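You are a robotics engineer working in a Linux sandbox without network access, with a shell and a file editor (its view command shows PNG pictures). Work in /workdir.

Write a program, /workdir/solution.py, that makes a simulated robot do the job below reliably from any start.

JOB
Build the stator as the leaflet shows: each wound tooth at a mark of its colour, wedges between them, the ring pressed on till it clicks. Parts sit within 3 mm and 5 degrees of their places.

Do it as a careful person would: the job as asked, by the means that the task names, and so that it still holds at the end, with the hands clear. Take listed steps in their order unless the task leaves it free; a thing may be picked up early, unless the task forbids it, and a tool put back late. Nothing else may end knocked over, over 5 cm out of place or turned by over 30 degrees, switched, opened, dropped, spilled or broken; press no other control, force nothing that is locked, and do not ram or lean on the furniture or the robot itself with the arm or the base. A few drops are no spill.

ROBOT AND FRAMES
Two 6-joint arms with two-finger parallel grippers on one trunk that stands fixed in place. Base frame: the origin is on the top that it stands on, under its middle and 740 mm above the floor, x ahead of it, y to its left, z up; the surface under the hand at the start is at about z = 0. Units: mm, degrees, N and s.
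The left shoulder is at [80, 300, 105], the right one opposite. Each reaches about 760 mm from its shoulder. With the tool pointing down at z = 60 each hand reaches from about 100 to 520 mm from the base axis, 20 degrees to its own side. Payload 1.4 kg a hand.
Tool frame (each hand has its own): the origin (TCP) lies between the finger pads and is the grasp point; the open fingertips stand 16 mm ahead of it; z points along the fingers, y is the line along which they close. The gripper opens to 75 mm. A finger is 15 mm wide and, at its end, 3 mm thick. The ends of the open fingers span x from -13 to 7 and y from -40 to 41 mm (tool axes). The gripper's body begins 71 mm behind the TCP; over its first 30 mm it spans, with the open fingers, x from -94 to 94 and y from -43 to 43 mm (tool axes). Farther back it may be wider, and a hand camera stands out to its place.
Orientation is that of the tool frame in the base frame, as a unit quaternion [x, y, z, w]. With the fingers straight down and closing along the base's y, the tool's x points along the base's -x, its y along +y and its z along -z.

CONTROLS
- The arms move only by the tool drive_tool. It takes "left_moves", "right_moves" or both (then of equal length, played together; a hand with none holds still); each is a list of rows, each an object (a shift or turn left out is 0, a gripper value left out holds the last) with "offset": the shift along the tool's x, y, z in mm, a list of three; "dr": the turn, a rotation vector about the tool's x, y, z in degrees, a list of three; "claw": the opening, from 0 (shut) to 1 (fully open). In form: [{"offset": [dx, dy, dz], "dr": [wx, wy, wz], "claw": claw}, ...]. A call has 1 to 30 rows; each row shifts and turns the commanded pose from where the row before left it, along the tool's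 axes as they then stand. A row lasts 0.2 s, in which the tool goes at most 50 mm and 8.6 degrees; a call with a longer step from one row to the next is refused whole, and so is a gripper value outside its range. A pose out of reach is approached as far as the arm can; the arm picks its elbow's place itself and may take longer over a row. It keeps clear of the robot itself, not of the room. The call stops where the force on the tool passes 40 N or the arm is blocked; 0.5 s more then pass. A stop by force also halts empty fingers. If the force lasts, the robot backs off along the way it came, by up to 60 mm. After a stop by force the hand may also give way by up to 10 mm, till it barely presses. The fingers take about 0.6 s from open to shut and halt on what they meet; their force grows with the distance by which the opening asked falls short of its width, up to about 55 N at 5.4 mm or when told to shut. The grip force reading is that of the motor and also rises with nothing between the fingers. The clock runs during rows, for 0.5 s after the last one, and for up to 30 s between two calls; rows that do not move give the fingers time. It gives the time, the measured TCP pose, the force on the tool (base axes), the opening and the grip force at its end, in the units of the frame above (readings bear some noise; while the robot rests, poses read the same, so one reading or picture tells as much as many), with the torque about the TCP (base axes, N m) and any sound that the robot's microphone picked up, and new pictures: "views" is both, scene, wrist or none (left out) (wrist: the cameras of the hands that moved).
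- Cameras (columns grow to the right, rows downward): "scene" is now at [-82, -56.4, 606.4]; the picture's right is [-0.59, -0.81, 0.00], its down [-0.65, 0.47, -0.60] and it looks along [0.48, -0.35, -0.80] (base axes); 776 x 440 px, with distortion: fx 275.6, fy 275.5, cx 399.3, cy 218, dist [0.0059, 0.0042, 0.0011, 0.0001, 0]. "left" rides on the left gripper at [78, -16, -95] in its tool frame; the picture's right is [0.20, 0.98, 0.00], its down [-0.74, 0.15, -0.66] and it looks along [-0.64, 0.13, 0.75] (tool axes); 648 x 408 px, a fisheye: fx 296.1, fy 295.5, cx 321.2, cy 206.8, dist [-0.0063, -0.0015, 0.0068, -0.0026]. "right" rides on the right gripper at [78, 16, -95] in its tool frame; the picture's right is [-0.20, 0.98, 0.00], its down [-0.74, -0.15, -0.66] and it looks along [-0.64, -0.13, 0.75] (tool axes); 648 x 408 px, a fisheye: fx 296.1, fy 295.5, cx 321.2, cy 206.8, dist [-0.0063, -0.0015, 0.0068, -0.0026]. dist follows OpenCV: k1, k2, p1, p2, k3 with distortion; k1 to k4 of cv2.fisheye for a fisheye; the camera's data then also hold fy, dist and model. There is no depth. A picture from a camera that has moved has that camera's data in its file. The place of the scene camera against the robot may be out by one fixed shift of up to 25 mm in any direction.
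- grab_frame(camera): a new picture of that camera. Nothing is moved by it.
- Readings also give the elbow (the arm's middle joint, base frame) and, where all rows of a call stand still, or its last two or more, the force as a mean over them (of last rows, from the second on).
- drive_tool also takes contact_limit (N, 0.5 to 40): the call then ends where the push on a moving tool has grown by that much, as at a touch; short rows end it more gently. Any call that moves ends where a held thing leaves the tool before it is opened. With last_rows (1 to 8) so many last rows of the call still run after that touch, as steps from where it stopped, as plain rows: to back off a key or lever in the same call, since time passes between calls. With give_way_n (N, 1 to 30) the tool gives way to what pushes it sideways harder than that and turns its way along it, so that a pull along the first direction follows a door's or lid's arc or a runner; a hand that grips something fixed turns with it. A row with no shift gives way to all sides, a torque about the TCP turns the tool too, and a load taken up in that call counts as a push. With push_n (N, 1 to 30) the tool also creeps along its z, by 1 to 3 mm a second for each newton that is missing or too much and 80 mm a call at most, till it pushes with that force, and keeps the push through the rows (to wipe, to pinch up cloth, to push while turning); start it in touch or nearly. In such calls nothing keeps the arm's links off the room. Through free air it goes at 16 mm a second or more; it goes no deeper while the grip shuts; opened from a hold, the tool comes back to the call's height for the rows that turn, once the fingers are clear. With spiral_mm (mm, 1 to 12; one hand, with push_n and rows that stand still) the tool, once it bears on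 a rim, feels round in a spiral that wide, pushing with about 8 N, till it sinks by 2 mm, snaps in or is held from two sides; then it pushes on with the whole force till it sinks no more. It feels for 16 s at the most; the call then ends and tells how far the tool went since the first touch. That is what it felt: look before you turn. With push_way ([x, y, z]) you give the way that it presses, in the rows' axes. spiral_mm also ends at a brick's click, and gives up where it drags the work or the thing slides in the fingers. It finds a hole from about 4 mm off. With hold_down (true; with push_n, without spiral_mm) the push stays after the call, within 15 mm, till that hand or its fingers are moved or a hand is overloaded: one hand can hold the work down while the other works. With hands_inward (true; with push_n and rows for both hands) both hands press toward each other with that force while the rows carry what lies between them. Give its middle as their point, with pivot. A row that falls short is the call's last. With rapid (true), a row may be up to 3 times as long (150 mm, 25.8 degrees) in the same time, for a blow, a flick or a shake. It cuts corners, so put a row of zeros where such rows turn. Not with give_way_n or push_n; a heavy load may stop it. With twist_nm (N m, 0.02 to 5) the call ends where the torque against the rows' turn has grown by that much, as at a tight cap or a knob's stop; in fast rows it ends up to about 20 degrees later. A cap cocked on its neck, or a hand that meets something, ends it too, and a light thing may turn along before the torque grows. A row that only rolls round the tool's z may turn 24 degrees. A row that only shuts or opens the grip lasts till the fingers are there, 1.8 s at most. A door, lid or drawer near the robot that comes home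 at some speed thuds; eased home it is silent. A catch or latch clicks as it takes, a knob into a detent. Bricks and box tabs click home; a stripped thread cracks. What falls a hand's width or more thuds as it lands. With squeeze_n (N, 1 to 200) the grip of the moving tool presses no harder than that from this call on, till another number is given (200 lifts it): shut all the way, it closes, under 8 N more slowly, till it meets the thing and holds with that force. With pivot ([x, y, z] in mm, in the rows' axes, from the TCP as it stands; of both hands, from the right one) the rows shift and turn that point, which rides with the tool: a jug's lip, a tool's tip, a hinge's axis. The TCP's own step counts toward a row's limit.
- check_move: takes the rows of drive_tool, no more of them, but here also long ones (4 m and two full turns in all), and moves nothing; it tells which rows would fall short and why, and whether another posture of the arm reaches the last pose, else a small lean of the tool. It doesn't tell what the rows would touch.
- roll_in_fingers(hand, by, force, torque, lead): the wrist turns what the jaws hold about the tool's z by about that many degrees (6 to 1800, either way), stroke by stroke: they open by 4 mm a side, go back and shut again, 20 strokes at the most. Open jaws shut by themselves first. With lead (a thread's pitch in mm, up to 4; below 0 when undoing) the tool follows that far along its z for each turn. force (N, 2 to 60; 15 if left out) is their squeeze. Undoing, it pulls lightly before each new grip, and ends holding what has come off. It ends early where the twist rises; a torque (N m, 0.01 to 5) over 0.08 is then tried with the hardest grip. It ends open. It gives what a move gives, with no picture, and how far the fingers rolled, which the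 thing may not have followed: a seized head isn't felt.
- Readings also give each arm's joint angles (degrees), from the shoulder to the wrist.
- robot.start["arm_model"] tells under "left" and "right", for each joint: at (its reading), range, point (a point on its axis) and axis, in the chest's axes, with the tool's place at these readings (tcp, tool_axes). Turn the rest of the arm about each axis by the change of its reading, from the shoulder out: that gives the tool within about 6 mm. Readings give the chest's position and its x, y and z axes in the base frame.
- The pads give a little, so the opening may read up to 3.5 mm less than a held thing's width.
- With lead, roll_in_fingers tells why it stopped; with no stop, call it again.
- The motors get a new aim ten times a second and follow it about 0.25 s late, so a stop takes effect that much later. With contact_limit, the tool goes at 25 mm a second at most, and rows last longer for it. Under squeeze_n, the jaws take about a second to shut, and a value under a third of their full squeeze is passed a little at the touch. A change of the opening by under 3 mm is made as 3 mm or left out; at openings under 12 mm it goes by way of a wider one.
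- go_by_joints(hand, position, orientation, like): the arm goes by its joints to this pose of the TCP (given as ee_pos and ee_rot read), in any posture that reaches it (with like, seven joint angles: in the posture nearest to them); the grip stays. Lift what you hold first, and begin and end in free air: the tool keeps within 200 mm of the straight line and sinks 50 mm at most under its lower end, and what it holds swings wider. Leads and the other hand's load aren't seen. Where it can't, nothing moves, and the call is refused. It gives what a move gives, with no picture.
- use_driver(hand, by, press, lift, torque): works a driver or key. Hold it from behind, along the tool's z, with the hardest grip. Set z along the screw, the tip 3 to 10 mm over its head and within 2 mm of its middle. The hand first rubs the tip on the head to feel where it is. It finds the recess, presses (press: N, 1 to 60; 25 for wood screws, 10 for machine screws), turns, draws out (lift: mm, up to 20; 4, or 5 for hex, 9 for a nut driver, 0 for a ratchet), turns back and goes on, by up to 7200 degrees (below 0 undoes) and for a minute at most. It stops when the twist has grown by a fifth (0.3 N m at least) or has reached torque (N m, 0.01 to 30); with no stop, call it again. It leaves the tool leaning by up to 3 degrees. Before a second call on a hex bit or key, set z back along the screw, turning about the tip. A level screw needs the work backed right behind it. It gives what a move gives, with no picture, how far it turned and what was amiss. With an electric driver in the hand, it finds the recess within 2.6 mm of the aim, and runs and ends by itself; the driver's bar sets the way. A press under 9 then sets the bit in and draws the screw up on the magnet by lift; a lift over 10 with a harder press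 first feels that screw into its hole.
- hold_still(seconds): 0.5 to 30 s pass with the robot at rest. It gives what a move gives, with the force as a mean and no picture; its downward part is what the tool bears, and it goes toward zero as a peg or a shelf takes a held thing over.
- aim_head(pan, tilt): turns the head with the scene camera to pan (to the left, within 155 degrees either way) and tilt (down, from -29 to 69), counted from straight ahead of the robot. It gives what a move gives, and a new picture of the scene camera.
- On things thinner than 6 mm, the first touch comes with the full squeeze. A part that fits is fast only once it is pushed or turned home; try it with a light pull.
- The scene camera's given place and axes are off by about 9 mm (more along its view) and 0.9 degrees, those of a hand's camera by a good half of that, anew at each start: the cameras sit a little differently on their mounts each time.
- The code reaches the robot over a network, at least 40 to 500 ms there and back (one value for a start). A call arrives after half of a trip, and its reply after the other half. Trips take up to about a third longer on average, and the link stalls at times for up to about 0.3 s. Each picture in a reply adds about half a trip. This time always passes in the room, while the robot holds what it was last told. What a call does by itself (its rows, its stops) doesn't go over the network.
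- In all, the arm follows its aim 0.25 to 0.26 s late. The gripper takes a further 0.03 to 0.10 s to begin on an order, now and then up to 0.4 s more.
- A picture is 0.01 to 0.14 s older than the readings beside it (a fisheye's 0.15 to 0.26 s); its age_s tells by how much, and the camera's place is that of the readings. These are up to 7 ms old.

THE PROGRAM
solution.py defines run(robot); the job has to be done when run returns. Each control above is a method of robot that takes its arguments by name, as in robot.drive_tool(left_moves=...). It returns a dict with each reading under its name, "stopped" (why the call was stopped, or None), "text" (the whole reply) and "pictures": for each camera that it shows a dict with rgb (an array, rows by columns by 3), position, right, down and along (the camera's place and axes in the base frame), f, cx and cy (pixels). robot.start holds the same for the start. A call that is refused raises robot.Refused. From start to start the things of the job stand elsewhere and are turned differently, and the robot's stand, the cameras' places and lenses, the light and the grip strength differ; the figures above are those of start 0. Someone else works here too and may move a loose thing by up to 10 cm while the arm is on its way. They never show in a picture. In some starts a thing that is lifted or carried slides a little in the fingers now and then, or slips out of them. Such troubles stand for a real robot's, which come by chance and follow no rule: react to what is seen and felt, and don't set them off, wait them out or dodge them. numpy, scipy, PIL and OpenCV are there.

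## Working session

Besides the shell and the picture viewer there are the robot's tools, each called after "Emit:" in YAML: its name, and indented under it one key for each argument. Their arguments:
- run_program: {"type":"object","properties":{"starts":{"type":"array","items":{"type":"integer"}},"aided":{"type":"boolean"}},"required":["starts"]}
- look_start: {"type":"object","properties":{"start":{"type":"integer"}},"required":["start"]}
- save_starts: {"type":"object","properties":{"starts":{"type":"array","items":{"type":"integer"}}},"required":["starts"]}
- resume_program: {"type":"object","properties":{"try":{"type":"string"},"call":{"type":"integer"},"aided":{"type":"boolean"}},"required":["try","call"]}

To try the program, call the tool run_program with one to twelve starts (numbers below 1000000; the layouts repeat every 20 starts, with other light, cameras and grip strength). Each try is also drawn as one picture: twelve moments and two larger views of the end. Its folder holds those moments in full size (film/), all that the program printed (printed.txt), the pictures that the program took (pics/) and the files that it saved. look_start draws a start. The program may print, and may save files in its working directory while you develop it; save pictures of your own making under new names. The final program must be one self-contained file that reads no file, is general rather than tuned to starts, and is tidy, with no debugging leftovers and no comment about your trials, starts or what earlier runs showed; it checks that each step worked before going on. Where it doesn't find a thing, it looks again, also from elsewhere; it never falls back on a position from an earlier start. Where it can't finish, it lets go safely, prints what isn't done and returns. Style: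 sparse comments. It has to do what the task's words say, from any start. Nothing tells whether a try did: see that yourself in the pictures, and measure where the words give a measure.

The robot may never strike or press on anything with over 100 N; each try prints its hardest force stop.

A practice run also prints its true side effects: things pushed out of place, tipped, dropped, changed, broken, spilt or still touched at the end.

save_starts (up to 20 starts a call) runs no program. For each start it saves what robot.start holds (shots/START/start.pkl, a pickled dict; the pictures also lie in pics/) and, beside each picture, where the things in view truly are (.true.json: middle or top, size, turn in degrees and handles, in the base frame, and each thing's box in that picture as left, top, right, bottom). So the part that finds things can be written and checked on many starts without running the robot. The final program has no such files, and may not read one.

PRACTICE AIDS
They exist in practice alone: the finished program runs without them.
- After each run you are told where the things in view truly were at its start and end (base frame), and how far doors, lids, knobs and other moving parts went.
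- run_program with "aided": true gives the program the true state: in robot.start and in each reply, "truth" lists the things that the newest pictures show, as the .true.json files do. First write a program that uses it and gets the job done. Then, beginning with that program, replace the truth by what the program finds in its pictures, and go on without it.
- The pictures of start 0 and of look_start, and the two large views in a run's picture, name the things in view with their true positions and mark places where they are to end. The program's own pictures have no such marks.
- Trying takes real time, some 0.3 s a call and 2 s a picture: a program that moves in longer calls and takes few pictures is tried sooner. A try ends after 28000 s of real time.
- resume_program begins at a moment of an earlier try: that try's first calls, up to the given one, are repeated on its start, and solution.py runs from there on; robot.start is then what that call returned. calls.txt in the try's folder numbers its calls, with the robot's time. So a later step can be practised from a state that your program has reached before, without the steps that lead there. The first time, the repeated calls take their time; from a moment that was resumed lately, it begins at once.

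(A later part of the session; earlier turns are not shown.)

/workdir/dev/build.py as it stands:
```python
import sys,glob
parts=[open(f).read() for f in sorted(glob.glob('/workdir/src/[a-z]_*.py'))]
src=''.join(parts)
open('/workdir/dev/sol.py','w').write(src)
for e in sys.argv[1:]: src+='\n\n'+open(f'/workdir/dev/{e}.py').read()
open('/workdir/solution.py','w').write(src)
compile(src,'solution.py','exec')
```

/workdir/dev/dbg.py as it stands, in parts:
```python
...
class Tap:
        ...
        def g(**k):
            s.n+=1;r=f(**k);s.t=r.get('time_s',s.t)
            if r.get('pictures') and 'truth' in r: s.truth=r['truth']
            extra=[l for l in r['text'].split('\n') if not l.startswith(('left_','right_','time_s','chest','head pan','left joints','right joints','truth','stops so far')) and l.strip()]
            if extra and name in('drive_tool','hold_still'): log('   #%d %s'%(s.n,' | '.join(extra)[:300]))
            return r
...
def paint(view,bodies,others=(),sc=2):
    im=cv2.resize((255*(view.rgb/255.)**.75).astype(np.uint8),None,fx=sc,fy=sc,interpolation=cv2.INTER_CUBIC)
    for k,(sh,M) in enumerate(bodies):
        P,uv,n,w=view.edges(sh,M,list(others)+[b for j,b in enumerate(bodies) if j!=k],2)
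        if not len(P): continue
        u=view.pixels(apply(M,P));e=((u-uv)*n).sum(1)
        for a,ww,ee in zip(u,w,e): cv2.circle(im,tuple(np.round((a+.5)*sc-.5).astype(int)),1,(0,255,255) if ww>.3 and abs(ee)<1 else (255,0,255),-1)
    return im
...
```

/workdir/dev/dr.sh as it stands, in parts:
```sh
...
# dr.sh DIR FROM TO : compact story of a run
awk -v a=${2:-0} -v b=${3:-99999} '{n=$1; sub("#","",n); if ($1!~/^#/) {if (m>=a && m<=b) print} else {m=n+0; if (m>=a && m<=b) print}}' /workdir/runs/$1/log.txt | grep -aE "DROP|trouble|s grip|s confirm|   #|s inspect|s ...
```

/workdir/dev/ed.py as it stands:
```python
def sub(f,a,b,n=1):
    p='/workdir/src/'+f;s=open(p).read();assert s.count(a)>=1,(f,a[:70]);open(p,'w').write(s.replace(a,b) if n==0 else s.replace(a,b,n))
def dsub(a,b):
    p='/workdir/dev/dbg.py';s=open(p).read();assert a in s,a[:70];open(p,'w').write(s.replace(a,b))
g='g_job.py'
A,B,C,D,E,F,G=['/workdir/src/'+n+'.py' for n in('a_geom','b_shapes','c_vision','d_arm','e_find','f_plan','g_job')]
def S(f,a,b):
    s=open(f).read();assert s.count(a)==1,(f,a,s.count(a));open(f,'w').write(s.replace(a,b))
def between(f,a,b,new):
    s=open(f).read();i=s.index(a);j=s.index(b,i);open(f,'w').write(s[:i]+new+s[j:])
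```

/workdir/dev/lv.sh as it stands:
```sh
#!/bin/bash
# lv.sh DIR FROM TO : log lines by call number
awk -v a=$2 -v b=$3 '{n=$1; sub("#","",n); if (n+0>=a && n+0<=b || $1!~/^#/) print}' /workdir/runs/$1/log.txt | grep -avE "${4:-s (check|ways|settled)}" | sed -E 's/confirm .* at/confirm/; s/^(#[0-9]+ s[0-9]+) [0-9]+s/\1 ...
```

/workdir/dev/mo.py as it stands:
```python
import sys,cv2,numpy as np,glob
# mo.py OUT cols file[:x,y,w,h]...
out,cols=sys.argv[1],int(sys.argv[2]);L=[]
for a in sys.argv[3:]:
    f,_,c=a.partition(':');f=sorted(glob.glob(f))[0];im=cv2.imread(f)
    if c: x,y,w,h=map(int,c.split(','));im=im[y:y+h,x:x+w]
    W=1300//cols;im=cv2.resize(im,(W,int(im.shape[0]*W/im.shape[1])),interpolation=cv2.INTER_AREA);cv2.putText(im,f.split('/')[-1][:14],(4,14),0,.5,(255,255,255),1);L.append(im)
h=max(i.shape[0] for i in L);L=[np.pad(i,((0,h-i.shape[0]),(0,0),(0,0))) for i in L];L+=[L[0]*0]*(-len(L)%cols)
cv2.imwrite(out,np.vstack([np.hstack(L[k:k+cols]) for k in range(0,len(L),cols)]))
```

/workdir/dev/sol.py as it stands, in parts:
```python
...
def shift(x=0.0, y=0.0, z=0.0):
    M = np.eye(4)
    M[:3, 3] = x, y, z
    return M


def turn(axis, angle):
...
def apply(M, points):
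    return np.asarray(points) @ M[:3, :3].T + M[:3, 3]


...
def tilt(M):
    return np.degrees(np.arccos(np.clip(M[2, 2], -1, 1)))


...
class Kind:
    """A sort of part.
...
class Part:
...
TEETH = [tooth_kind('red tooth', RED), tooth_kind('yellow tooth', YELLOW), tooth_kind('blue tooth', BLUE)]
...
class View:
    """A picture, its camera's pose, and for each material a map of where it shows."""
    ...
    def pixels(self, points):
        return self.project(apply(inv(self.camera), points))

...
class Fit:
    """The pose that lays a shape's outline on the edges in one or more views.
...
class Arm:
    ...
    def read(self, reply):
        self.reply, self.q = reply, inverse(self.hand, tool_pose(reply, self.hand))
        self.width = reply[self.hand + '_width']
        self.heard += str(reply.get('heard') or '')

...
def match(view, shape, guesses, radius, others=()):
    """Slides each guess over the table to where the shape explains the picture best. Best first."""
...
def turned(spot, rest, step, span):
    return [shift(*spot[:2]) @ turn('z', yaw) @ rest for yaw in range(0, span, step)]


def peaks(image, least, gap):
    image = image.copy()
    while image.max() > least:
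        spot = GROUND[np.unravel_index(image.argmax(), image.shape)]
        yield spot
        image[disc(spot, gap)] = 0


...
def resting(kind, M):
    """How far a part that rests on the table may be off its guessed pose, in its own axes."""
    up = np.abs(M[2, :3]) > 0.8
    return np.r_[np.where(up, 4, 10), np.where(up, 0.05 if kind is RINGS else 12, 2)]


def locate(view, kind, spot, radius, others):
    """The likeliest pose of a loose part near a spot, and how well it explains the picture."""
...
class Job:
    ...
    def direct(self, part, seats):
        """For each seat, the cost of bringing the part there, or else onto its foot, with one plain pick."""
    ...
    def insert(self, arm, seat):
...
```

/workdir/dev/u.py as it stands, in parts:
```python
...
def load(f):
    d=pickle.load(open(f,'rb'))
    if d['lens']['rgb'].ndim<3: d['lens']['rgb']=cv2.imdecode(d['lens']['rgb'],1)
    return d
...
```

View /tmp/a.png

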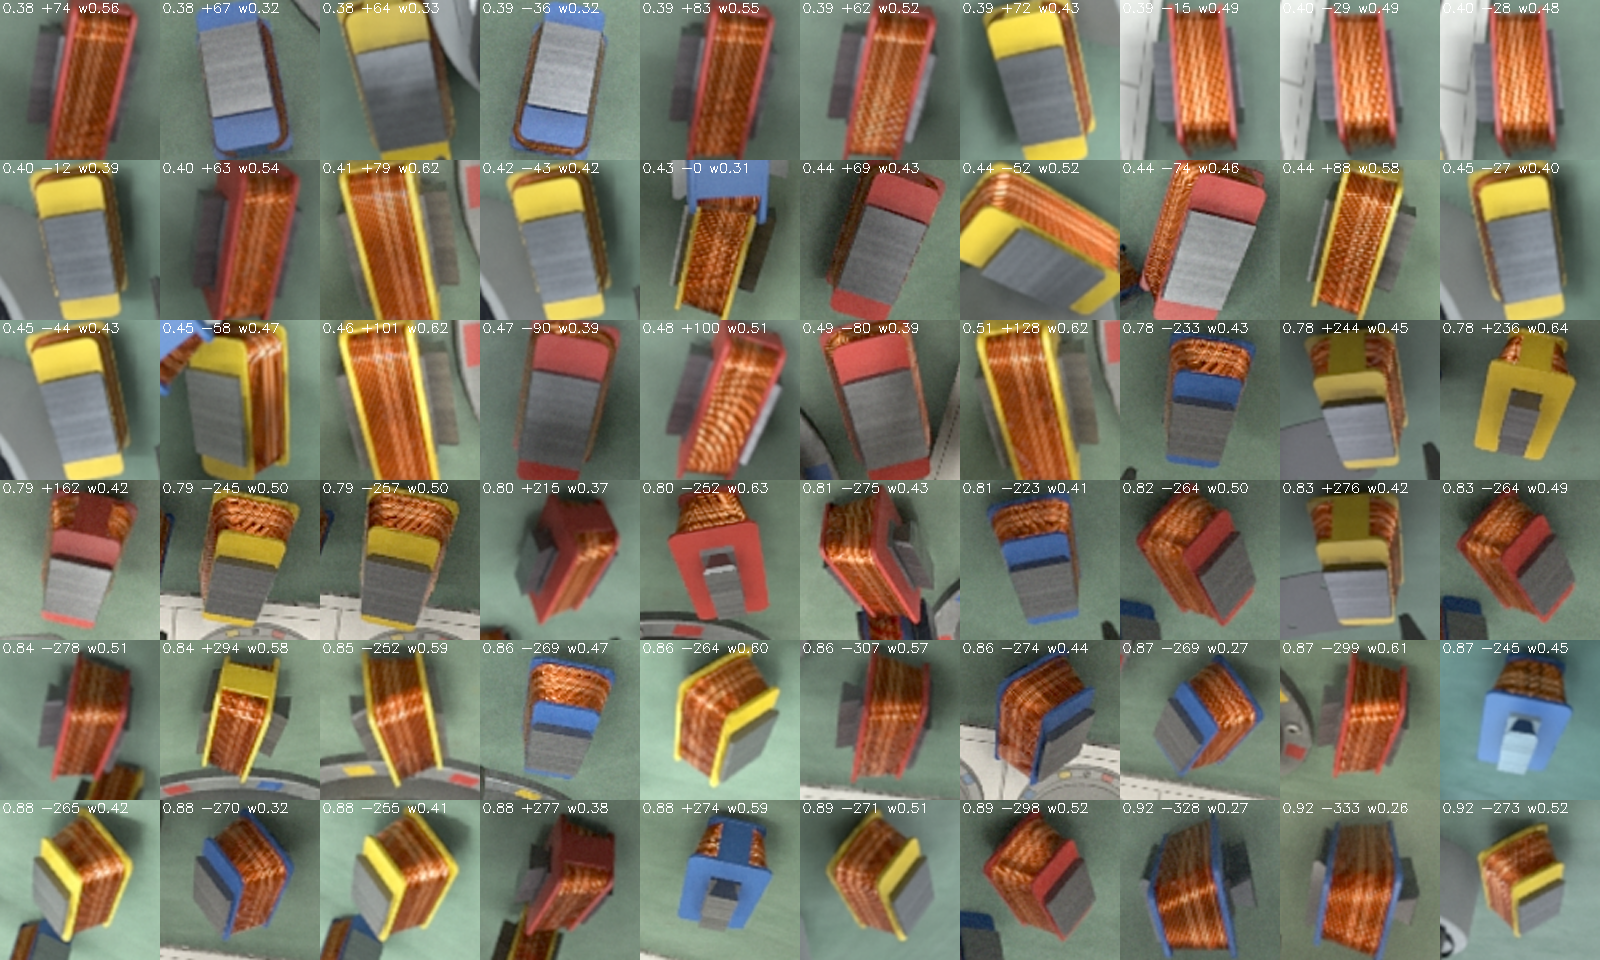

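```bash
cd /workdir/dev && python - <<'E'
from ed import *
S(G,"min(abs(evidence), 60)","min(abs(evidence), 100)")
S(G,"part.trust < 25 and not looks","part.trust < 60 and not looks")
S(G,"itertools.product((90, -90), range(-90, 91, 45))","itertools.product((120, -120), range(-90, 91, 45))")
S(E,"""            worth = match(view, kind.shape, [fit.pose], 0, others)[0][0] * (0.6 + 0.5 * fit.score - afloat)
""","""            share = match(view, kind.shape, [fit.pose @ twin for twin in kind.twins[:2]], 0, others)[0][0]
            worth = share * (0.6 + 0.5 * fit.score - afloat)
""")
E
cd .. && cp dev/sol.py /tmp/sol_prev.py && python dev/build.py dbg x_drop2 && cat > /tmp/t10.py <<'E'
import sys,glob,pickle,importlib;sys.path.insert(0,'/workdir/dev');sys.path.insert(0,'/tmp')
m=importlib.import_module(sys.argv[1]);globals().update(vars(m))
K={k.name:k for k in TEETH};n=bad=0;W=[]
fs=sorted(glob.glob('/workdir/runs/04[4-9]*/v*_inspect.pkl')+glob.glob('/workdir/runs/05*/v*_inspect.pkl'))
for f in fs:
    d=pickle.load(open(f,'rb'))
    if d.get('kind') not in K: continue
    L=dict(d['lens']);L['rgb']=cv2.imdecode(L['rgb'],1);v=View(L,d['camera']);k=K[d['kind']]
    w,M=locate(v,k,apply(d['pose'],k.shape.middle),35,[])
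    if M is None or w<.15: continue
    c=apply(M,(0,0,34));T=[t for t in d['truth'] if t['name'].split()[0]==k.name.split()[0]]
    if not T: continue
    t=min(T,key=lambda t:np.linalg.norm(t['centre']-c));n+=1;W.append(w)
    if (45<tilt(M)<135)!=(45<t['tilt']<135) or np.linalg.norm(t['centre']-c)>25: bad+=1;print(f[14:],'%.2f'%w,round(tilt(M)),t['tilt'],round(np.linalg.norm(t['centre']-c)))
print(sys.argv[1],n,bad,np.percentile(W,[0,5,25,50]).round(2))
E
export OMP_NUM_THREADS=1; (python /tmp/t10.py sol_prev > /tmp/o1 2>&1 & python /tmp/t10.py sol > /tmp/o2 2>&1; wait); cat /tmp/o1 /tmp/o2; cat dev/t_scene.py | head -40
```

```text
051_start189/v031_inspect.pkl 0.60 91 90 30
sol_prev 133 1 [0.26 0.33 0.43 0.51]
044_start122/v046_inspect.pkl 0.34 0 90 12
044_start124/v017_inspect.pkl 0.35 1 90 11
044_start129/v023_inspect.pkl 0.38 7 90 29
044_start129/v040_inspect.pkl 0.38 4 90 20
044_start129/v052_inspect.pkl 0.37 4 90 8
044_start129/v054_inspect.pkl 0.34 8 90 20
044_start129/v056_inspect.pkl 0.37 2 90 13
044_start129/v058_inspect.pkl 0.36 3 90 13
044_start129/v062_inspect.pkl 0.33 1 90 21
049_start141/v034_inspect.pkl 0.36 10 90 11
051_start189/v031_inspect.pkl 0.34 6 90 28
053_start213/v045_inspect.pkl 0.33 12 90 15
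sol 133 12 [0.31 0.34 0.42 0.5 ]
from u import *
names={RED:'red',YELLOW:'yellow',BLUE:'blue'}
out={}
for s in range(20):
    p=shot(s)['pictures']['scene'];v=View(p,camera_pose(p));H=find_housing(v).pose
    v.camera=shift(z=-H[2,3])@v.camera;H=shift(*H[:2,3])@turn('z',bearing(H[:,0]))
    tr=json.load(open(glob.glob(f'/workdir/shots/{s}/pics/*scene.true.json')[0]))
    tr=tr if isinstance(tr,list) else tr['things']
    t0=time.time();mat=find_mat(v)&(np.linalg.norm(GROUND-H[:2,3],axis=2)>95);oth=[(HOUSING,H)]
    P=find_loose(v,TEETH,mat,oth);t1=time.time();rack=find_rack(v,POCKETS,mat,oth);ring=find_ring(v,mat,oth);o=[];D=[]
    for q in P:
        t=min([t for t in tr if q.kind.name.split()[0] in t['name']],key=lambda t:np.linalg.norm(t['centre'][:2]-q.middle[:2]));d=q.middle[:2]-t['centre'][:2]
        if np.hypot(*d)<35: D.append(d)
        o.append(('%.2f'%q.worth)+('L' if tilt(q.pose)>20 else '')+(':%d'%((bearing(q.pose[:,0])-t['yaw']+180)%360-180) if np.hypot(*d)<35 else 'X'))
    w=[t for t in tr if 'wedge' in t['name']];D=np.median(D,0)
    print(s,' '.join(o),'| rack',None if rack is None else (rack[:2,3].round(),round((bearing(rack[:,0])-w[0]['yaw']+90)%360-90) if w else 0),'ring',ring and ring.pose[:3,3].round(),'%.0f+%.0fs'%(t1-t0,time.time()-t1))
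    out[s]=dict(H=shift(*-D)@H,rack=None if rack is None else shift(*-D)@rack,ring=ring and shift(*-D)@ring.pose,truth=tr)
pickle.dump(out,open('/workdir/dev/layouts.pkl','wb'))
```

```bash
cd /workdir/dev && python - <<'E'
from ed import *
S(E,"""            share = match(view, kind.shape, [fit.pose @ twin for twin in kind.twins[:2]], 0, others)[0][0]
            worth = share * (0.6 + 0.5 * fit.score - afloat)
""","""            worth = match(view, kind.shape, [fit.pose], 0, others)[0][0] * (0.6 + 0.5 * fit.score - afloat)
""")
S(E,"""    best = -1, None
    for rest in kind.rests:
        guesses = match(view, kind.shape, turned(spot, rest, 15, kind.span), radius, others)
""","""    best, ends = (-1, None), kind.twins if kind.capped and sharp else [np.eye(4)]
    for rest in kind.rests:
        poses = [shift(*spot[:2]) @ turn('z', yaw) @ rest @ end for yaw in range(0, kind.span, 15) for end in ends]
        guesses = match(view, kind.shape, poses, radius, others)
""")
S(E,"if best[0] > 0.33 and rest is","if best[0] > (0.45 if sharp else 0.33) and rest is")
between(E,"def turned(spot","def peaks(","")
E
cd .. && grep -n "turned(" src/*.py; python dev/build.py dbg x_drop2; export OMP_NUM_THREADS=1; time python /tmp/t10.py sol
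```

```text
044_start122/v066_inspect.pkl 0.36 180 90 5
051_start189/v031_inspect.pkl 0.60 91 90 30
sol 133 2 [0.32 0.35 0.44 0.51]
real	2m24.968s
user	2m22.511s
sys	0m0.122s
```

```bash
cd /workdir && export OMP_NUM_THREADS=1; cat > /tmp/t11.py <<'E'
import sys,glob,pickle;sys.path.insert(0,'/workdir/dev')
exec(open('/workdir/dev/sol.py').read()+open('/workdir/dev/dbg.py').read())
K={k.name:k for k in TEETH}
d=pickle.load(open('/workdir/runs/'+sys.argv[1],'rb'))
L=dict(d['lens']);L['rgb']=cv2.imdecode(L['rgb'],1);view=View(L,d['camera']);kind=K[d['kind']];spot=apply(d['pose'],kind.shape.middle);T=[]
print([t for t in d['truth'] if t['tilt']>20], view.camera[:3,3],spot)
for rest in kind.rests:
    poses = [shift(*spot[:2]) @ turn('z', yaw) @ rest @ end for yaw in range(0, kind.span, 15) for end in kind.twins]
    guesses = match(view, kind.shape, poses, 35, [])
    opposite = [g for g in guesses if g[1][:3, 0] @ guesses[0][1][:3, 0] < 0]
    for s, guess in guesses[:1] + opposite[:1]:
        fit = Fit([(view, kind.shape)], guess, resting(kind, guess), [], (8,5,3,2))
        low=apply(fit.pose, kind.shape.corners)[:, 2].min();sh=match(view, kind.shape, [fit.pose], 0, [])[0][0]
        print('%.2f share %.2f score %.2f low %.0f tilt %.0f'%(s,sh,fit.score,low,tilt(fit.pose)),'worth %.2f'%(sh*(.6+.5*fit.score)))
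        x,y=(2*view.pixels(spot)).astype(int);T.append(cv2.copyMakeBorder(paint(view,[(kind.shape,fit.pose)]),150,150,150,150,0)[y:y+300,x:x+300,::-1])
while len(T)%5: T.append(T[0]*0)
cv2.imwrite('/tmp/a.png',np.vstack([np.hstack(T[i:i+5]) for i in range(0,len(T),5)]))
E
python /tmp/t11.py 044_start122/v066_inspect.pkl
```

```text
[{'name': 'red wound tooth', 'centre': [384.0, 291.0, 42.0], 'size': [39.0, 38.0, 68.0], 'yaw': 58.0, 'tilt': 180, 'foot_top_z': [8.0, 76.0]}, {'name': 'red wound tooth', 'centre': [153.0, 435.0, 17.0], 'size': [39.0, 38.0, 68.0], 'yaw': 7.0, 'tilt': 90, 'foot_top_z': [-6.0, 39.0]}] [142.5 460.6 213.9] [153.4 439.   13.3]
0.40 share 0.53 score 0.48 low -19 tilt 180 worth 0.45
0.38 share 0.34 score 0.42 low -13 tilt 180 worth 0.27
0.41 share 0.45 score 0.39 low -2 tilt 89 worth 0.35
0.31 share 0.31 score 0.46 low 8 tilt 90 worth 0.26
-0.23 share -0.25 score 0.14 low -5 tilt 91 worth -0.17
0.21 share 0.24 score 0.35 low 13 tilt 90 worth 0.19
-0.25 share -0.24 score 0.25 low -8 tilt 91 worth -0.17
```

View /tmp/a.png

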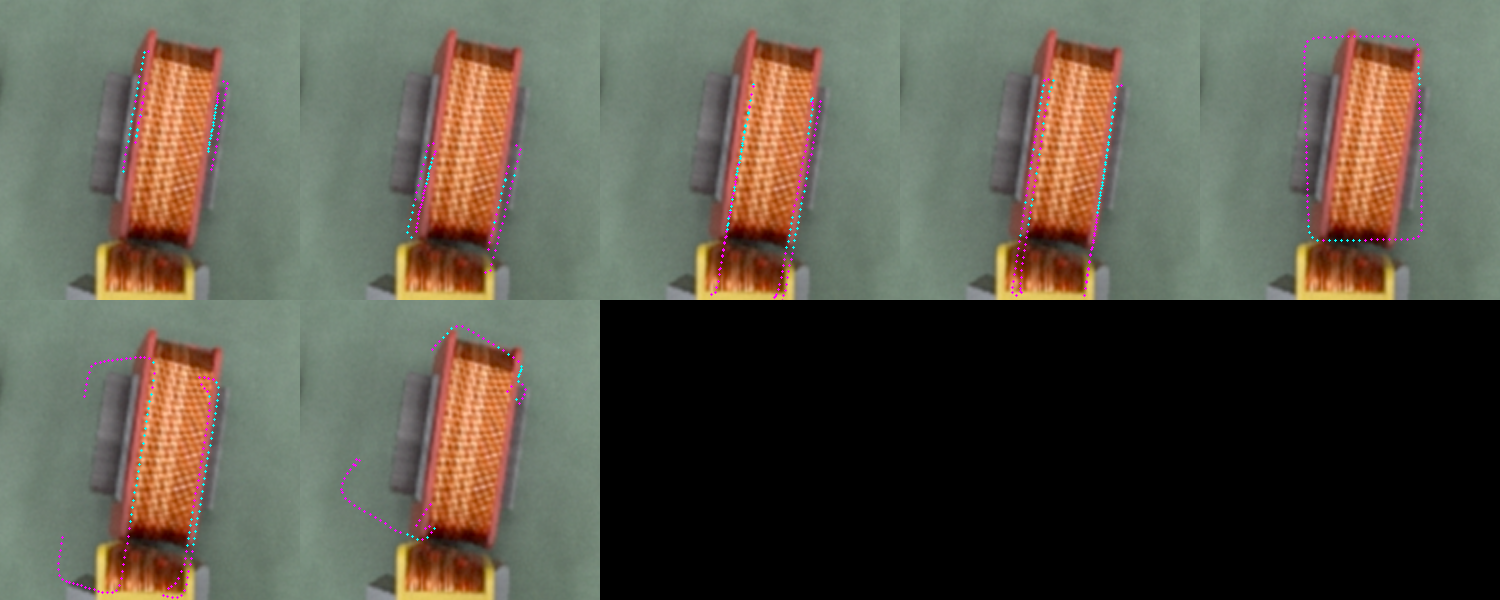

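```bash
cd /workdir/dev && python - <<'E'
from ed import *
S(E,"""            afloat = np.clip(abs(apply(fit.pose, kind.shape.corners)[:, 2].min()) - 12, 0, 20) / 40
            worth = match(view, kind.shape, [fit.pose], 0, others)[0][0] * (0.6 + 0.5 * fit.score - afloat)
""","""            afloat = np.clip(abs(apply(fit.pose, kind.shape.corners)[:, 2].min()) - 12, 0, 20) / 40
            inverted = 0.15 * (guess[2, 2] < -0.9)  # a bare foot looks much like a lying tooth's side
            worth = match(view, kind.shape, [fit.pose], 0, others)[0][0] * (0.6 + 0.5 * fit.score - afloat - inverted)
""")
E
cd ..
python dev/build.py dbg x_drop2
```

```text
(no output)
```

Emit:
run_program:
  starts: [240,242,245,247,249,252]
  aided: true

```text
start 240: the program ran to its end; ended at 1553 s after 786 calls; force stops 0; side effects: none; picture: runs/055_start240/film.png
truly, at the start (base frame, mm): red wound tooth middle [407.0, -120.0, 34.0], turned 8.0 degrees; yellow wound tooth middle [345.0, 137.0, 34.0], turned 0.0 degrees; blue wound tooth middle [396.0, -17.0, 34.0], turned 3.0 degrees; red wound tooth middle [147.0, -78.0, 34.0], turned -19.0 degrees; yellow wound tooth middle [262.0, 113.0, 34.0], turned 30.0 degrees; blue wound tooth middle [353.0, 74.0, 34.0], turned 29.0 degrees; red wound tooth middle [174.0, -144.0, 34.0], turned -12.0 degrees; yellow wound tooth middle [217.0, 1.0, 34.0], turned 4.0 degrees; blue wound tooth middle [219.0, -54.0, 34.0], turned -2.0 degrees; cream spacer wedge middle [153.0, -437.0, 45.0], turned -123.0 degrees; cream spacer wedge middle [125.0, -481.0, 45.0], turned -123.0 degrees; cream spacer wedge middle [215.0, -415.0, 45.0], turned -123.0 degrees; cream spacer wedge middle [187.0, -458.0, 45.0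], turned -123.0 degrees; cream spacer wedge middle [159.0, -502.0, 45.0], turned -123.0 degrees; cream spacer wedge middle [249.0, -436.0, 45.0], turned -123.0 degrees; cream spacer wedge middle [221.0, -480.0, 45.0], turned -123.0 degrees
truly, at the end (base frame, mm): red wound tooth middle [385.0, -310.0, 42.0], turned -63.0 degrees; yellow wound tooth middle [344.0, -202.0, 42.0], turned 97.0 degrees; blue wound tooth middle [345.0, -317.0, 42.0], turned -102.0 degrees; red wound tooth middle [384.0, -210.0, 42.0], turned 60.0 degrees; yellow wound tooth middle [410.0, -279.0, 42.0], turned -22.0 degrees; blue wound tooth middle [310.0, -223.0, 42.0], turned 139.0 degrees; red wound tooth middle [296.0, -261.0, 42.0], turned 177.0 degrees; yellow wound tooth middle [310.0, -298.0, 42.0], turned -142.0 degrees; blue wound tooth middle [410.0, -239.0, 42.0], turned 18.0 degrees; cream spacer wedge middle [181.0, -393.0, 45.0], turned -123.0 degrees; cream spacer wedge middle [153.0, -437.0, 45.0], turned -123.0 degrees; cream spacer wedge middle [125.0, -481.0, 45.0], turned -123.0 degrees; cream spacer wedge middle [215.0, -415.0, 45.0], turned -123.0 degrees; cream spacer wedge middle [187.0, -458.0, 45.0], turned -123.0 degrees; cream spacer wedge middle [159.0, -502.0, 45.0], turned -123.0 degrees; cream spacer wedge middle [249.0, -436.0, 45.0], turned -123.0 degrees

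start 242: the program ran to its end; ended at 1580 s after 966 calls; force stops 0; side effects: none; picture: runs/055_start242/film.png
truly, at the start (base frame, mm): red wound tooth middle [419.0, 370.0, 34.0], turned -128.0 degrees; yellow wound tooth middle [140.0, 524.0, 34.0], turned 11.0 degrees; blue wound tooth middle [458.0, 461.0, 34.0], turned 26.0 degrees; red wound tooth middle [122.0, 427.0, 34.0], turned -16.0 degrees; yellow wound tooth middle [267.0, 571.0, 34.0], turned 6.0 degrees; blue wound tooth middle [364.0, 638.0, 34.0], turned 7.0 degrees; red wound tooth middle [196.0, 341.0, 34.0], turned 36.0 degrees; yellow wound tooth middle [237.0, 428.0, 34.0], turned -11.0 degrees; blue wound tooth middle [290.0, 344.0, 34.0], turned -34.0 degrees; cream spacer wedge middle [142.0, 100.0, 45.0], turned -87.0 degrees; cream spacer wedge middle [144.0, 48.0, 45.0], turned -87.0 degrees; cream spacer wedge middle [147.0, -4.0, 45.0], turned -87.0 degrees; cream spacer wedge middle [182.0, 102.0, 45.0], turned -87.0 degrees; cream spacer wedge middle [184.0, 50.0, 45.0], turned -87.0 degrees; cream spacer wedge middle [187.0, -2.0, 45.0], turned -87.0 degrees; cream spacer wedge middle [222.0, 104.0, 45.0], turned -87.0 degrees
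truly, at the end (base frame, mm): red wound tooth middle [384.0, 290.0, 42.0], turned 60.0 degrees; yellow wound tooth middle [345.0, 298.0, 42.0], turned 99.0 degrees; blue wound tooth middle [311.0, 277.0, 42.0], turned 140.0 degrees; red wound tooth middle [384.0, 189.0, 42.0], turned -57.0 degrees; yellow wound tooth middle [410.0, 219.0, 42.0], turned -16.0 degrees; blue wound tooth middle [409.0, 260.0, 42.0], turned 20.0 degrees; red wound tooth middle [296.0, 240.0, 42.0], turned 180.0 degrees; yellow wound tooth middle [310.0, 203.0, 42.0], turned -138.0 degrees; blue wound tooth middle [344.0, 182.0, 42.0], turned -98.0 degrees; cream spacer wedge middle [141.0, 101.0, 45.0], turned -87.0 degrees; cream spacer wedge middle [144.0, 49.0, 45.0], turned -87.0 degrees; cream spacer wedge middle [147.0, -3.0, 45.0], turned -86.0 degrees; cream spacer wedge middle [181.0, 103.0, 45.0], turned -86.0 degrees; cream spacer wedge middle [184.0, 51.0, 45.0], turned -86.0 degrees; cream spacer wedge middle [187.0, -1.0, 45.0], turned -87.0 degrees; cream spacer wedge middle [221.0, 106.0, 45.0], turned -86.0 degrees

start 245: the program ran to its end; ended at 1644 s after 573 calls; force stops 0; side effects: none; picture: runs/055_start245/film.png
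truly, at the start (base frame, mm): red wound tooth middle [410.0, -19.0, 34.0], turned 72.0 degrees; yellow wound tooth middle [91.0, 18.0, 34.0], turned 36.0 degrees; blue wound tooth middle [360.0, 28.0, 34.0], turned 14.0 degrees; red wound tooth middle [125.0, -112.0, 34.0], turned 68.0 degrees; yellow wound tooth middle [179.0, 55.0, 34.0], turned 34.0 degrees; blue wound tooth middle [177.0, 134.0, 34.0], turned 46.0 degrees; red wound tooth middle [231.0, -108.0, 34.0], turned 64.0 degrees; yellow wound tooth middle [250.0, 31.0, 34.0], turned -136.0 degrees; blue wound tooth middle [303.0, -177.0, 34.0], turned 56.0 degrees; cream spacer wedge middle [364.0, -463.0, 45.0], turned -11.0 degrees; cream spacer wedge middle [415.0, -473.0, 45.0], turned -11.0 degrees; cream spacer wedge middle [466.0, -483.0, 45.0], turned -11.0 degrees; cream spacer wedge middle [372.0, -424.0, 45.0], turned -11.0 degrees; cream spacer wedge middle [423.0, -434.0, 45.0], turned -11.0 degrees; cream spacer wedge middle [474.0, -444.0, 45.0], turned -11.0 degrees; cream spacer wedge middle [380.0, -384.0, 45.0], turned -11.0 degrees
truly, at the end (base frame, mm): red wound tooth middle [480.0, 41.0, 19.0], turned -134.0 degrees; yellow wound tooth middle [91.0, 18.0, 34.0], turned 36.0 degrees; blue wound tooth middle [360.0, 28.0, 34.0], turned 15.0 degrees; red wound tooth middle [419.0, -88.0, 42.0], turned 103.0 degrees; yellow wound tooth middle [179.0, 55.0, 34.0], turned 34.0 degrees; blue wound tooth middle [177.0, 134.0, 34.0], turned 46.0 degrees; red wound tooth middle [394.0, -187.0, 42.0], turned -137.0 degrees; yellow wound tooth middle [250.0, 31.0, 34.0], turned -136.0 degrees; blue wound tooth middle [303.0, -177.0, 34.0], turned 56.0 degrees; cream spacer wedge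 middle [364.0, -463.0, 45.0], turned -11.0 degrees; cream spacer wedge middle [415.0, -473.0, 45.0], turned -11.0 degrees; cream spacer wedge middle [466.0, -483.0, 45.0], turned -11.0 degrees; cream spacer wedge middle [372.0, -424.0, 45.0], turned -11.0 degrees; cream spacer wedge middle [423.0, -434.0, 45.0], turned -11.0 degrees; cream spacer wedge middle [474.0, -444.0, 45.0], turned -11.0 degrees; cream spacer wedge middle [380.0, -384.0, 45.0], turned -11.0 degrees
Not done: 1 x red tooth to set, 3 x yellow tooth to set, 3 x blue tooth to set, 9 x wedge to set, 1 x ring to set, the ring to press home; no way to bring a red tooth to its place.

start 247: the program ran to its end; ended at 1387 s after 823 calls; force stops 0; side effects: none; picture: runs/055_start247/film.png
truly, at the start (base frame, mm): red wound tooth middle [273.0, 352.0, 34.0], turned -117.0 degrees; yellow wound tooth middle [192.0, 467.0, 34.0], turned 0.0 degrees; blue wound tooth middle [422.0, 486.0, 34.0], turned -9.0 degrees; red wound tooth middle [214.0, 531.0, 34.0], turned -13.0 degrees; yellow wound tooth middle [351.0, 626.0, 34.0], turned -4.0 degrees; blue wound tooth middle [478.0, 612.0, 34.0], turned -9.0 degrees; red wound tooth middle [151.0, 405.0, 34.0], turned 22.0 degrees; yellow wound tooth middle [319.0, 502.0, 34.0], turned 6.0 degrees; blue wound tooth middle [325.0, 428.0, 34.0], turned 24.0 degrees; cream spacer wedge middle [97.0, 43.0, 45.0], turned -58.0 degrees; cream spacer wedge middle [125.0, -2.0, 45.0], turned -58.0 degrees; cream spacer wedge middle [152.0, -46.0, 45.0], turned -58.0 degrees; cream spacer wedge middle [131.0, 64.0, 45.0], turned -58.0 degrees; cream spacer wedge middle [159.0, 20.0, 45.0], turned -58.0 degrees; cream spacer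 wedge middle [186.0, -24.0, 45.0], turned -58.0 degrees; cream spacer wedge middle [165.0, 85.0, 45.0], turned -58.0 degrees
truly, at the end (base frame, mm): red wound tooth middle [385.0, 290.0, 42.0], turned 63.0 degrees; yellow wound tooth middle [311.0, 202.0, 42.0], turned -141.0 degrees; blue wound tooth middle [346.0, 182.0, 42.0], turned -102.0 degrees; red wound tooth middle [384.0, 189.0, 42.0], turned -60.0 degrees; yellow wound tooth middle [344.0, 298.0, 42.0], turned 96.0 degrees; blue wound tooth middle [410.0, 260.0, 42.0], turned 20.0 degrees; red wound tooth middle [297.0, 241.0, 42.0], turned -178.0 degrees; yellow wound tooth middle [410.0, 220.0, 42.0], turned -20.0 degrees; blue wound tooth middle [310.0, 277.0, 42.0], turned 140.0 degrees; cream spacer wedge middle [97.0, 43.0, 45.0], turned -58.0 degrees; cream spacer wedge middle [125.0, -2.0, 45.0], turned -58.0 degrees; cream spacer wedge middle [152.0, -46.0, 45.0], turned -58.0 degrees; cream spacer wedge middle [131.0, 64.0, 45.0], turned -58.0 degrees; cream spacer wedge middle [159.0, 20.0, 45.0], turned -58.0 degrees; cream spacer wedge middle [186.0, -24.0, 45.0], turned -58.0 degrees; cream spacer wedge middle [165.0, 85.0, 45.0], turned -58.0 degrees

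start 249: the program ran to its end; ended at 1918 s after 1207 calls; force stops 0; side effects: none; picture: runs/055_start249/film.png
truly, at the start (base frame, mm): red wound tooth middle [464.0, 248.0, 34.0], turned -18.0 degrees; yellow wound tooth middle [166.0, 438.0, 34.0], turned 47.0 degrees; blue wound tooth middle [410.0, 405.0, 34.0], turned 13.0 degrees; red wound tooth middle [150.0, 331.0, 34.0], turned 15.0 degrees; yellow wound tooth middle [329.0, 519.0, 34.0], turned 8.0 degrees; blue wound tooth middle [450.0, 487.0, 34.0], turned -9.0 degrees; red wound tooth middle [261.0, 314.0, 34.0], turned -23.0 degrees; yellow wound tooth middle [293.0, 417.0, 34.0], turned -68.0 degrees; blue wound tooth middle [447.0, 345.0, 34.0], turned 12.0 degrees; cream spacer wedge middle [189.0, -37.0, 45.0], turned -116.0 degrees; cream spacer wedge middle [167.0, -84.0, 45.0], turned -116.0 degrees; cream spacer wedge middle [144.0, -131.0, 45.0], turned -116.0 degrees; cream spacer wedge middle [225.0, -54.0, 45.0], turned -116.0 degrees; cream spacer wedge middle [203.0, -101.0, 45.0], turned -116.0 degrees; cream spacer wedge middle [181.0, -148.0, 45.0], turned -116.0 degrees; cream spacer wedge middle [261.0, -72.0, 45.0], turned -116.0 degrees
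truly, at the end (base frame, mm): red wound tooth middle [384.0, 191.0, 42.0], turned 59.0 degrees; yellow wound tooth middle [310.0, 103.0, 42.0], turned -137.0 degrees; blue wound tooth middle [410.0, 160.0, 42.0], turned 19.0 degrees; red wound tooth middle [296.0, 140.0, 42.0], turned 179.0 degrees; yellow wound tooth middle [345.0, 197.0, 42.0], turned 100.0 degrees; blue wound tooth middle [310.0, 178.0, 42.0], turned 140.0 degrees; red wound tooth middle [385.0, 90.0, 42.0], turned -62.0 degrees; yellow wound tooth middle [410.0, 119.0, 42.0], turned -18.0 degrees; blue wound tooth middle [345.0, 82.0, 42.0], turned -101.0 degrees; cream spacer wedge middle [198.0, -16.0, 45.0], turned -111.0 degrees; cream spacer wedge middle [180.0, -64.0, 45.0], turned -111.0 degrees; cream spacer wedge middle [161.0, -113.0, 45.0], turned -111.0 degrees; cream spacer wedge middle [236.0, -30.0, 45.0], turned -111.0 degrees; cream spacer wedge middle [217.0, -79.0, 45.0], turned -111.0 degrees; cream spacer wedge middle [198.0, -127.0, 45.0], turned -111.0 degrees; cream spacer wedge middle [273.0, -44.0, 45.0], turned -110.0 degrees

start 252: the program ran to its end; ended at 1344 s after 793 calls; force stops 0; side effects: tooth7 was dropped, not set down; tooth9 was dropped, not set down; tooth8 was dropped, not set down; tooth1 was dropped, not set down; picture: runs/055_start252/film.png
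truly, at the start (base frame, mm): red wound tooth middle [405.0, 362.0, 34.0], turned 13.0 degrees; yellow wound tooth middle [131.0, 481.0, 34.0], turned 6.0 degrees; blue wound tooth middle [393.0, 495.0, 34.0], turned 7.0 degrees; red wound tooth middle [197.0, 477.0, 34.0], turned 13.0 degrees; yellow wound tooth middle [206.0, 569.0, 34.0], turned -13.0 degrees; blue wound tooth middle [392.0, 568.0, 34.0], turned 2.0 degrees; red wound tooth middle [212.0, 406.0, 34.0], turned 31.0 degrees; yellow wound tooth middle [320.0, 532.0, 34.0], turned -20.0 degrees; blue wound tooth middle [280.0, 442.0, 34.0], turned -35.0 degrees; cream spacer wedge middle [88.0, 87.0, 45.0], turned -72.0 degrees; cream spacer wedge middle [104.0, 38.0, 45.0], turned -72.0 degrees; cream spacer wedge middle [120.0, -12.0, 45.0], turned -72.0 degrees; cream spacer wedge middle [126.0, 99.0, 45.0], turned -72.0 degrees; cream spacer wedge middle [142.0, 50.0, 45.0], turned -72.0 degrees; cream spacer wedge middle [158.0, 0.0, 45.0], turned -72.0 degrees; cream spacer wedge middle [164.0, 112.0, 45.0], turned -72.0 degrees
truly, at the end (base frame, mm): red wound tooth middle [384.0, 189.0, 42.0], turned -58.0 degrees; yellow wound tooth middle [410.0, 219.0, 42.0], turned -19.0 degrees; blue wound tooth middle [410.0, 261.0, 42.0], turned 17.0 degrees; red wound tooth middle [296.0, 240.0, 42.0], turned -180.0 degrees; yellow wound tooth middle [344.0, 297.0, 42.0], turned 97.0 degrees; blue wound tooth middle [310.0, 278.0, 42.0], turned 139.0 degrees; red wound tooth middle [384.0, 290.0, 42.0], turned 61.0 degrees; yellow wound tooth middle [310.0, 202.0, 42.0], turned -141.0 degrees; blue wound tooth middle [345.0, 182.0, 42.0], turned -100.0 degrees; cream spacer wedge middle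 [88.0, 87.0, 45.0], turned -72.0 degrees; cream spacer wedge middle [104.0, 38.0, 45.0], turned -72.0 degrees; cream spacer wedge middle [120.0, -12.0, 45.0], turned -72.0 degrees; cream spacer wedge middle [126.0, 99.0, 45.0], turned -72.0 degrees; cream spacer wedge middle [142.0, 50.0, 45.0], turned -72.0 degrees; cream spacer wedge middle [158.0, 0.0, 45.0], turned -72.0 degrees; cream spacer wedge middle [164.0, 112.0, 45.0], turned -72.0 degrees
```

```bash
cd /workdir; for d in runs/055_start*; do echo "== $d drops $(grep -ac DROP $d/log.txt) stands $(grep -ac 's stand' $d/log.txt)"; grep -aE "trouble|end filled|Error|File" $d/log.txt | grep -av "dropped" | sed -E 's/^(#[0-9]+ s[0-9]+) [0-9]+s/\1/' | cut -c1-150 | awk '{k=$3$4$5$6$7} k!=p{print} {p=k}' | head -12; done; echo; grep -ah "s cap" runs/055_start*/log.txt | awk '{ev=$5; t=$(NF-2); tr=$NF; if (t<30||t>150||tr<30||tr>150) { if ((t-tr)>40||(tr-t)>40) print "MISMATCH",$0; else n++} } END{print n" standing verdicts agree"}' | cut -c1-120 | head -20; grep -ah "s cap" runs/055_start*/log.txt | grep -a "TRUE 180" | cut -c1-100
```

```text
== runs/055_start240 drops 9 stands 13
#319 s69 trouble the yellow tooth is not where it was @[218.1 -34.7 102.1]
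#373 s83 trouble the yellow tooth has slipped out @[297.5 -176.9 161.2]
#698 s170 trouble the blue tooth was not gripped @[439.5 21.9 35.7]
#785 s191 end filled [3, 3, 3, 0, 0] clicked False t 1548  tooth min [-1.0 -0.8 0.0 -3.6 0.0] max [0.1 0.5 0.0 -0.6 0.0] wedge min [146.4 -91.6 -2.0 -
== runs/055_start242 drops 9 stands 16
#228 s46 trouble a finger has landed on the red tooth @[275.7 -41.3 34.0]
#484 s104 trouble the yellow tooth has slipped out @[189.6 -111.3 144.2]
#501 s112 trouble a finger has landed on the yellow tooth @[252.9 -75.1 39.3]
#814 s186 trouble the blue tooth has slipped out @[220.6 441.1 127.6]
#816 s187 trouble no way to bring a blue tooth to its place @
#818 s189 trouble the blue tooth is out of reach @
#851 s206 trouble no way to bring a blue tooth to its place @[349.0 -343.9 298.1]
#855 s209 trouble the blue tooth is out of reach @
#890 s226 trouble no way to bring a blue tooth to its place @[349.3 -345.5 295.3]
#965 s242 end filled [3, 3, 3, 0, 0] clicked False t 1576  tooth min [-1.3 -0.3 0.0 -0.7 0.0] max [0.2 0.8 0.0 4.3 0.0] wedge min [125.6 -85.7 -2.0 33
== runs/055_start245 drops 2 stands 2
#184 s39 trouble a finger has landed on the red tooth @[473.6 -13.8 40.7]
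#214 s50 trouble no way to bring a red tooth to its place @
#216 s52 trouble the red tooth is out of reach @
#254 s69 trouble no way to bring a red tooth to its place @[245.8 -512.0 289.7]
#333 s106 trouble the red tooth is out of reach @[248.3 -510.4 290.4]
#367 s123 trouble no way to bring a red tooth to its place @[359.8 338.9 307.9]
#435 s157 trouble the red tooth is out of reach @[361.1 340.1 306.6]
#469 s174 trouble no way to bring a red tooth to its place @[243.3 -507.6 298.7]
#537 s208 trouble the red tooth is out of reach @[243.5 -509.4 299.9]
#571 s225 trouble no way to bring a red tooth to its place @[361.0 341.1 304.2]
#572 s225 end filled [2, 0, 0, 0, 0] clicked False t 1638 teeth in 2
== runs/055_start247 drops 9 stands 17
#557 s111 trouble the blue tooth was not gripped @[417.6 490.3 47.8]
#822 s167 end filled [3, 3, 3, 0, 0] clicked False t 1383  tooth min [-0.6 -1.2 0.0 -4.1 0.0] max [0.4 0.9 0.0 2.9 0.0] wedge min [174.5 -79.0 -2.0 61
== runs/055_start249 drops 9 stands 17
#213 s22 trouble the red tooth has slipped out @[240.5 385.9 153.0]
#230 s30 trouble a finger has landed on the red tooth @[297.0 375.5 39.6]
#675 s80 trouble the yellow tooth has slipped out @[139.7 448.8 139.0]
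#759 s102 trouble a finger has landed on the yellow tooth @[218.9 500.2 35.9]
#1010 s152 trouble the blue tooth has slipped out @[426.9 494.9 124.7]
#1206 s194 end filled [3, 3, 3, 0, 0] clicked False t 1912  tooth min [-0.9 -0.9 0.0 -2.0 0.0] max [0.2 1.0 0.0 3.0 0.0] wedge min [142.9 -57.9 -2.0 9
== runs/055_start252 drops 9 stands 14
#179 s40 trouble a finger has landed on the red tooth @[276.2 386.7 43.2]
#792 s177 end filled [3, 3, 3, 0, 0] clicked False t 1340  tooth min [-0.7 -0.7 0.0 -3.1 0.0] max [0.4 1.0 0.0 1.9 0.0] wedge min [165.6 -89.7 -2.0 47

MISMATCH #33 s3 70s cap -0 trust 0 facing 0.89 tilt 1 -> 179 TRUE 0
MISMATCH #77 s14 189s cap -4 trust 0 facing 0.91 tilt 0 -> 180 TRUE 0
MISMATCH #49 s8 126s cap -0 trust 0 facing 0.88 tilt 0 -> 180 TRUE 0
MISMATCH #48 s8 138s cap -0 trust 0 facing 0.82 tilt 1 -> 179 TRUE 0
MISMATCH #52 s8 135s cap -0 trust 0 facing 0.88 tilt 1 -> 179 TRUE 0
MISMATCH #103 s19 227s cap -0 trust 0 facing 0.90 tilt 0 -> 180 TRUE 0
MISMATCH #581 s60 823s cap -1 trust 0 facing 0.90 tilt 1 -> 179 TRUE 0
242 standing verdicts agree
```

```bash
cd /workdir && grep -aE "DROP" runs/055_start2{40,42,47,49}/log.txt | cut -d: -f2 | awk '{printf "%s ", $NF} END{print ""}'; grep -aE "DROP|s grip|s stand|heard|thud|s confirm|trouble a" runs/055_start252/log.txt | cut -c1-120 | sed -E 's/ [0-9]+s / /' | awk '/ grip /{g=$0; next} /confirm/{print $1,"confirm",$(NF-5),$(NF-4),$NF; next} {print}' | head -70
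```

```text
152.4] 158.6] 154.0] 154.0] 166.6] 155.2] 155.0] 163.2] 147.7] 158.8] 147.3] 162.8] 148.4] 151.1] 167.2] 146.4] 155.1] 146.1] 153.5] 147.3] 151.2] 154.2] 160.7] 161.2] 148.1] 159.8] 167.2] 145.5] 148.4] 147.1] 155.5] 153.5] 162.9] 153.2] 146.4] 157.1] 
   #46 heard: thud
DROP 0 at [222.5 402.3 157.2]
#76 confirm z 42.0 0
   #88 heard: thud
DROP 1 at [411.4 357.0 155.6]
#106 s23 stand [180.6 -135.0] 90.00 0.00
#128 s28 stand [258.0 -157.0] 0.00 50.00
#157 confirm z 42.0 0
#179 s40 trouble a finger has landed on the red tooth @[276.2 386.7 43.2]
#199 s47 trouble a finger has landed on the red tooth @[310.5 382.9 56.5]
#230 s54 stand [250.0 -117.6] 90.00 6.00
#248 s57 stand [216.0 -118.0] 0.00 50.00
   #266 heard: thud
DROP 2 at [213.5 -112.5 163.2]
#285 s66 stand [291.0 -85.0] 0.00 50.00
#325 confirm z 42.0 0
   #337 heard: thud
DROP 3 at [329.9 527.0 155.3]
#376 confirm z 42.0 0
   #392 heard: thud
DROP 4 at [220.1 566.5 158.3]
#411 s94 stand [180.6 -138.0] 90.00 0.00
#432 s100 stand [280.5 -40.3] 90.00 9.00
#448 s103 stand [297.0 -73.0] 0.00 50.00
#478 confirm z 42.0 0
#496 s114 stand [150.0 -121.0] 0.00 50.00
DROP 5 at [145.7 -114.0 153.7]
#533 s122 stand [282.0 -100.0] 0.00 50.00
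#564 confirm z 42.0 0
   #579 heard: thud
DROP 6 at [293.4 440.2 152.6]
#607 confirm z 42.0 0
   #622 heard: thud
DROP 7 at [290.8 436.1 153.5]
#639 s148 stand [215.0 -163.0] 90.00 34.00
#661 s151 stand [201.0 -124.0] 0.00 50.00
#697 confirm z 42.0 0
#721 s164 stand [201.0 -124.0] 0.00 50.00
   #742 heard: thud
DROP 8 at [204.5 -118.8 164.7]
#761 s173 stand [294.0 -79.0] 0.00 50.00
#791 confirm z 42.0 0
```

```bash
cd /workdir && bash dev/lv.sh 055_start245 165 218 'settled|check' 200 | head -30; python dev/mo.py /tmp/a.png 2 runs/055_start245/s037*.jpg runs/055_start245/s039*.jpg runs/055_start245/s049*.jpg runs/055_start245/s051*.jpg
```

```text
DROP 0 at [234.5 -111.0 148.1]
DROP 1 at [407.2 -35.1 154.7]
#167 s31 sight 0.82 dhold [0.1 0.2 -0.3 -0.1 0.0 -0.0] H 0.94 dH [-3.1 1.6 0.0]
#169 s31 down depth 17.9 of 18.6 nose [0.6 0.6] rot [0.0 0.2 -0.3] F [0.2 0.4 -1.3]
#172 s32 confirm [0.0 1.2 -0.4 0.1 0.2 -2.5] TRUE r nan z 42.0 dyaw 0 tilt 0
#172 s32 plan red tooth [460.9 -7.6] right w42 cost 18.1 roll 96 tilt 11 -> table
#174 s33 inspect 0.57 [465.2 -3.1 22.2] yaw -136 tilt 89 up [-0.8 -0.6] moved 7 TRUE [462.0 7.0 19.0] 90
#174 s34 cap 0 trust 0 facing 0.37 tilt 89 -> 89 TRUE 90
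#176 s35 cap 183 trust 0 facing -0.63 tilt 89 -> 89 TRUE 90
#176 s35 plan red tooth [467.8 -3.8] right w42 cost 34.0 roll 95 tilt 23 -> table
#178 s36 inspect 0.57 [466.8 -5.2 21.2] yaw -137 tilt 89 up [-0.8 -0.6] moved 2 TRUE [462.0 7.0 19.0] 90
#178 s37 cap 100 trust 100 facing 0.41 tilt 89 -> 89 TRUE 90
#178 s37 plan red tooth [466.8 -5.2] right w42 cost 30.5 roll 95 tilt 18 -> table
#180 s38 closer 0.59 0.75 [-0.3 -0.5 -0.3 0.4]
#184 s39 trouble a finger has landed on the red tooth @[473.6 -13.8 40.7]
#188 s40 survey red[460.6 -9.1]L yel[250.3 15.0] yel[179.9 39.4] yel[93.0 2.1] rin[722.2 -275.6] blu[303.7 -190.3] blu[177.4 117.1] rack [426.5 -446.7]
#188 s40 plan red tooth [460.6 -9.1] right w42 cost 15.8 roll -75 tilt 6 -> table
#190 s41 inspect 0.49 [466.6 -6.0 22.9] yaw -140 tilt 92 up [-0.7 -0.7] moved 7 TRUE [462.0 7.0 19.0] 90
#190 s42 cap 92 trust 0 facing -0.45 tilt 92 -> 92 TRUE 90
#190 s42 plan red tooth [466.6 -6.0] right w42 cost 29.0 roll -77 tilt 15 -> table
#192 s43 inspect 0.56 [470.1 -8.7 21.6] yaw -139 tilt 91 up [-0.8 -0.6] moved 5 TRUE [462.0 7.0 19.0] 90
#192 s44 cap 166 trust 92 facing -0.40 tilt 91 -> 91 TRUE 90
#192 s44 plan red tooth [470.1 -8.7] right w42 cost 32.3 roll -76 tilt 13 -> table
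#194 s45 closer 0.55 0.79 [-2.9 1.3 -1.8 0.6]
#198 s46 trouble a finger has landed on the red tooth @[463.0 3.0 40.4]
#202 s47 survey red[461.3 -10.2]L yel[250.4 15.1] rin[722.3 -275.6] yel[92.9 2.2] yel[179.8 39.6] blu[303.7 -190.3] blu[177.4 117.2] rack [426.7 -447.0]
#205 s48 inspect 0.42 [462.2 -11.0 27.0] yaw -138 tilt 89 up [-0.7 0.7] moved 7 TRUE [462.0 7.0 19.0] 90
#205 s49 cap 0 trust 0 facing -0.04 tilt 89 -> 89 TRUE 90
#209 s49 shove [436.5 -43.1 29.0] [471.5 17.5 29.0] [0.8 0.1 6.2] [4.1 -1.6 0.2]
#210 s49 shove [-9.2 -14.9 -1.5] [-0.2 -3.0 1.7]
```

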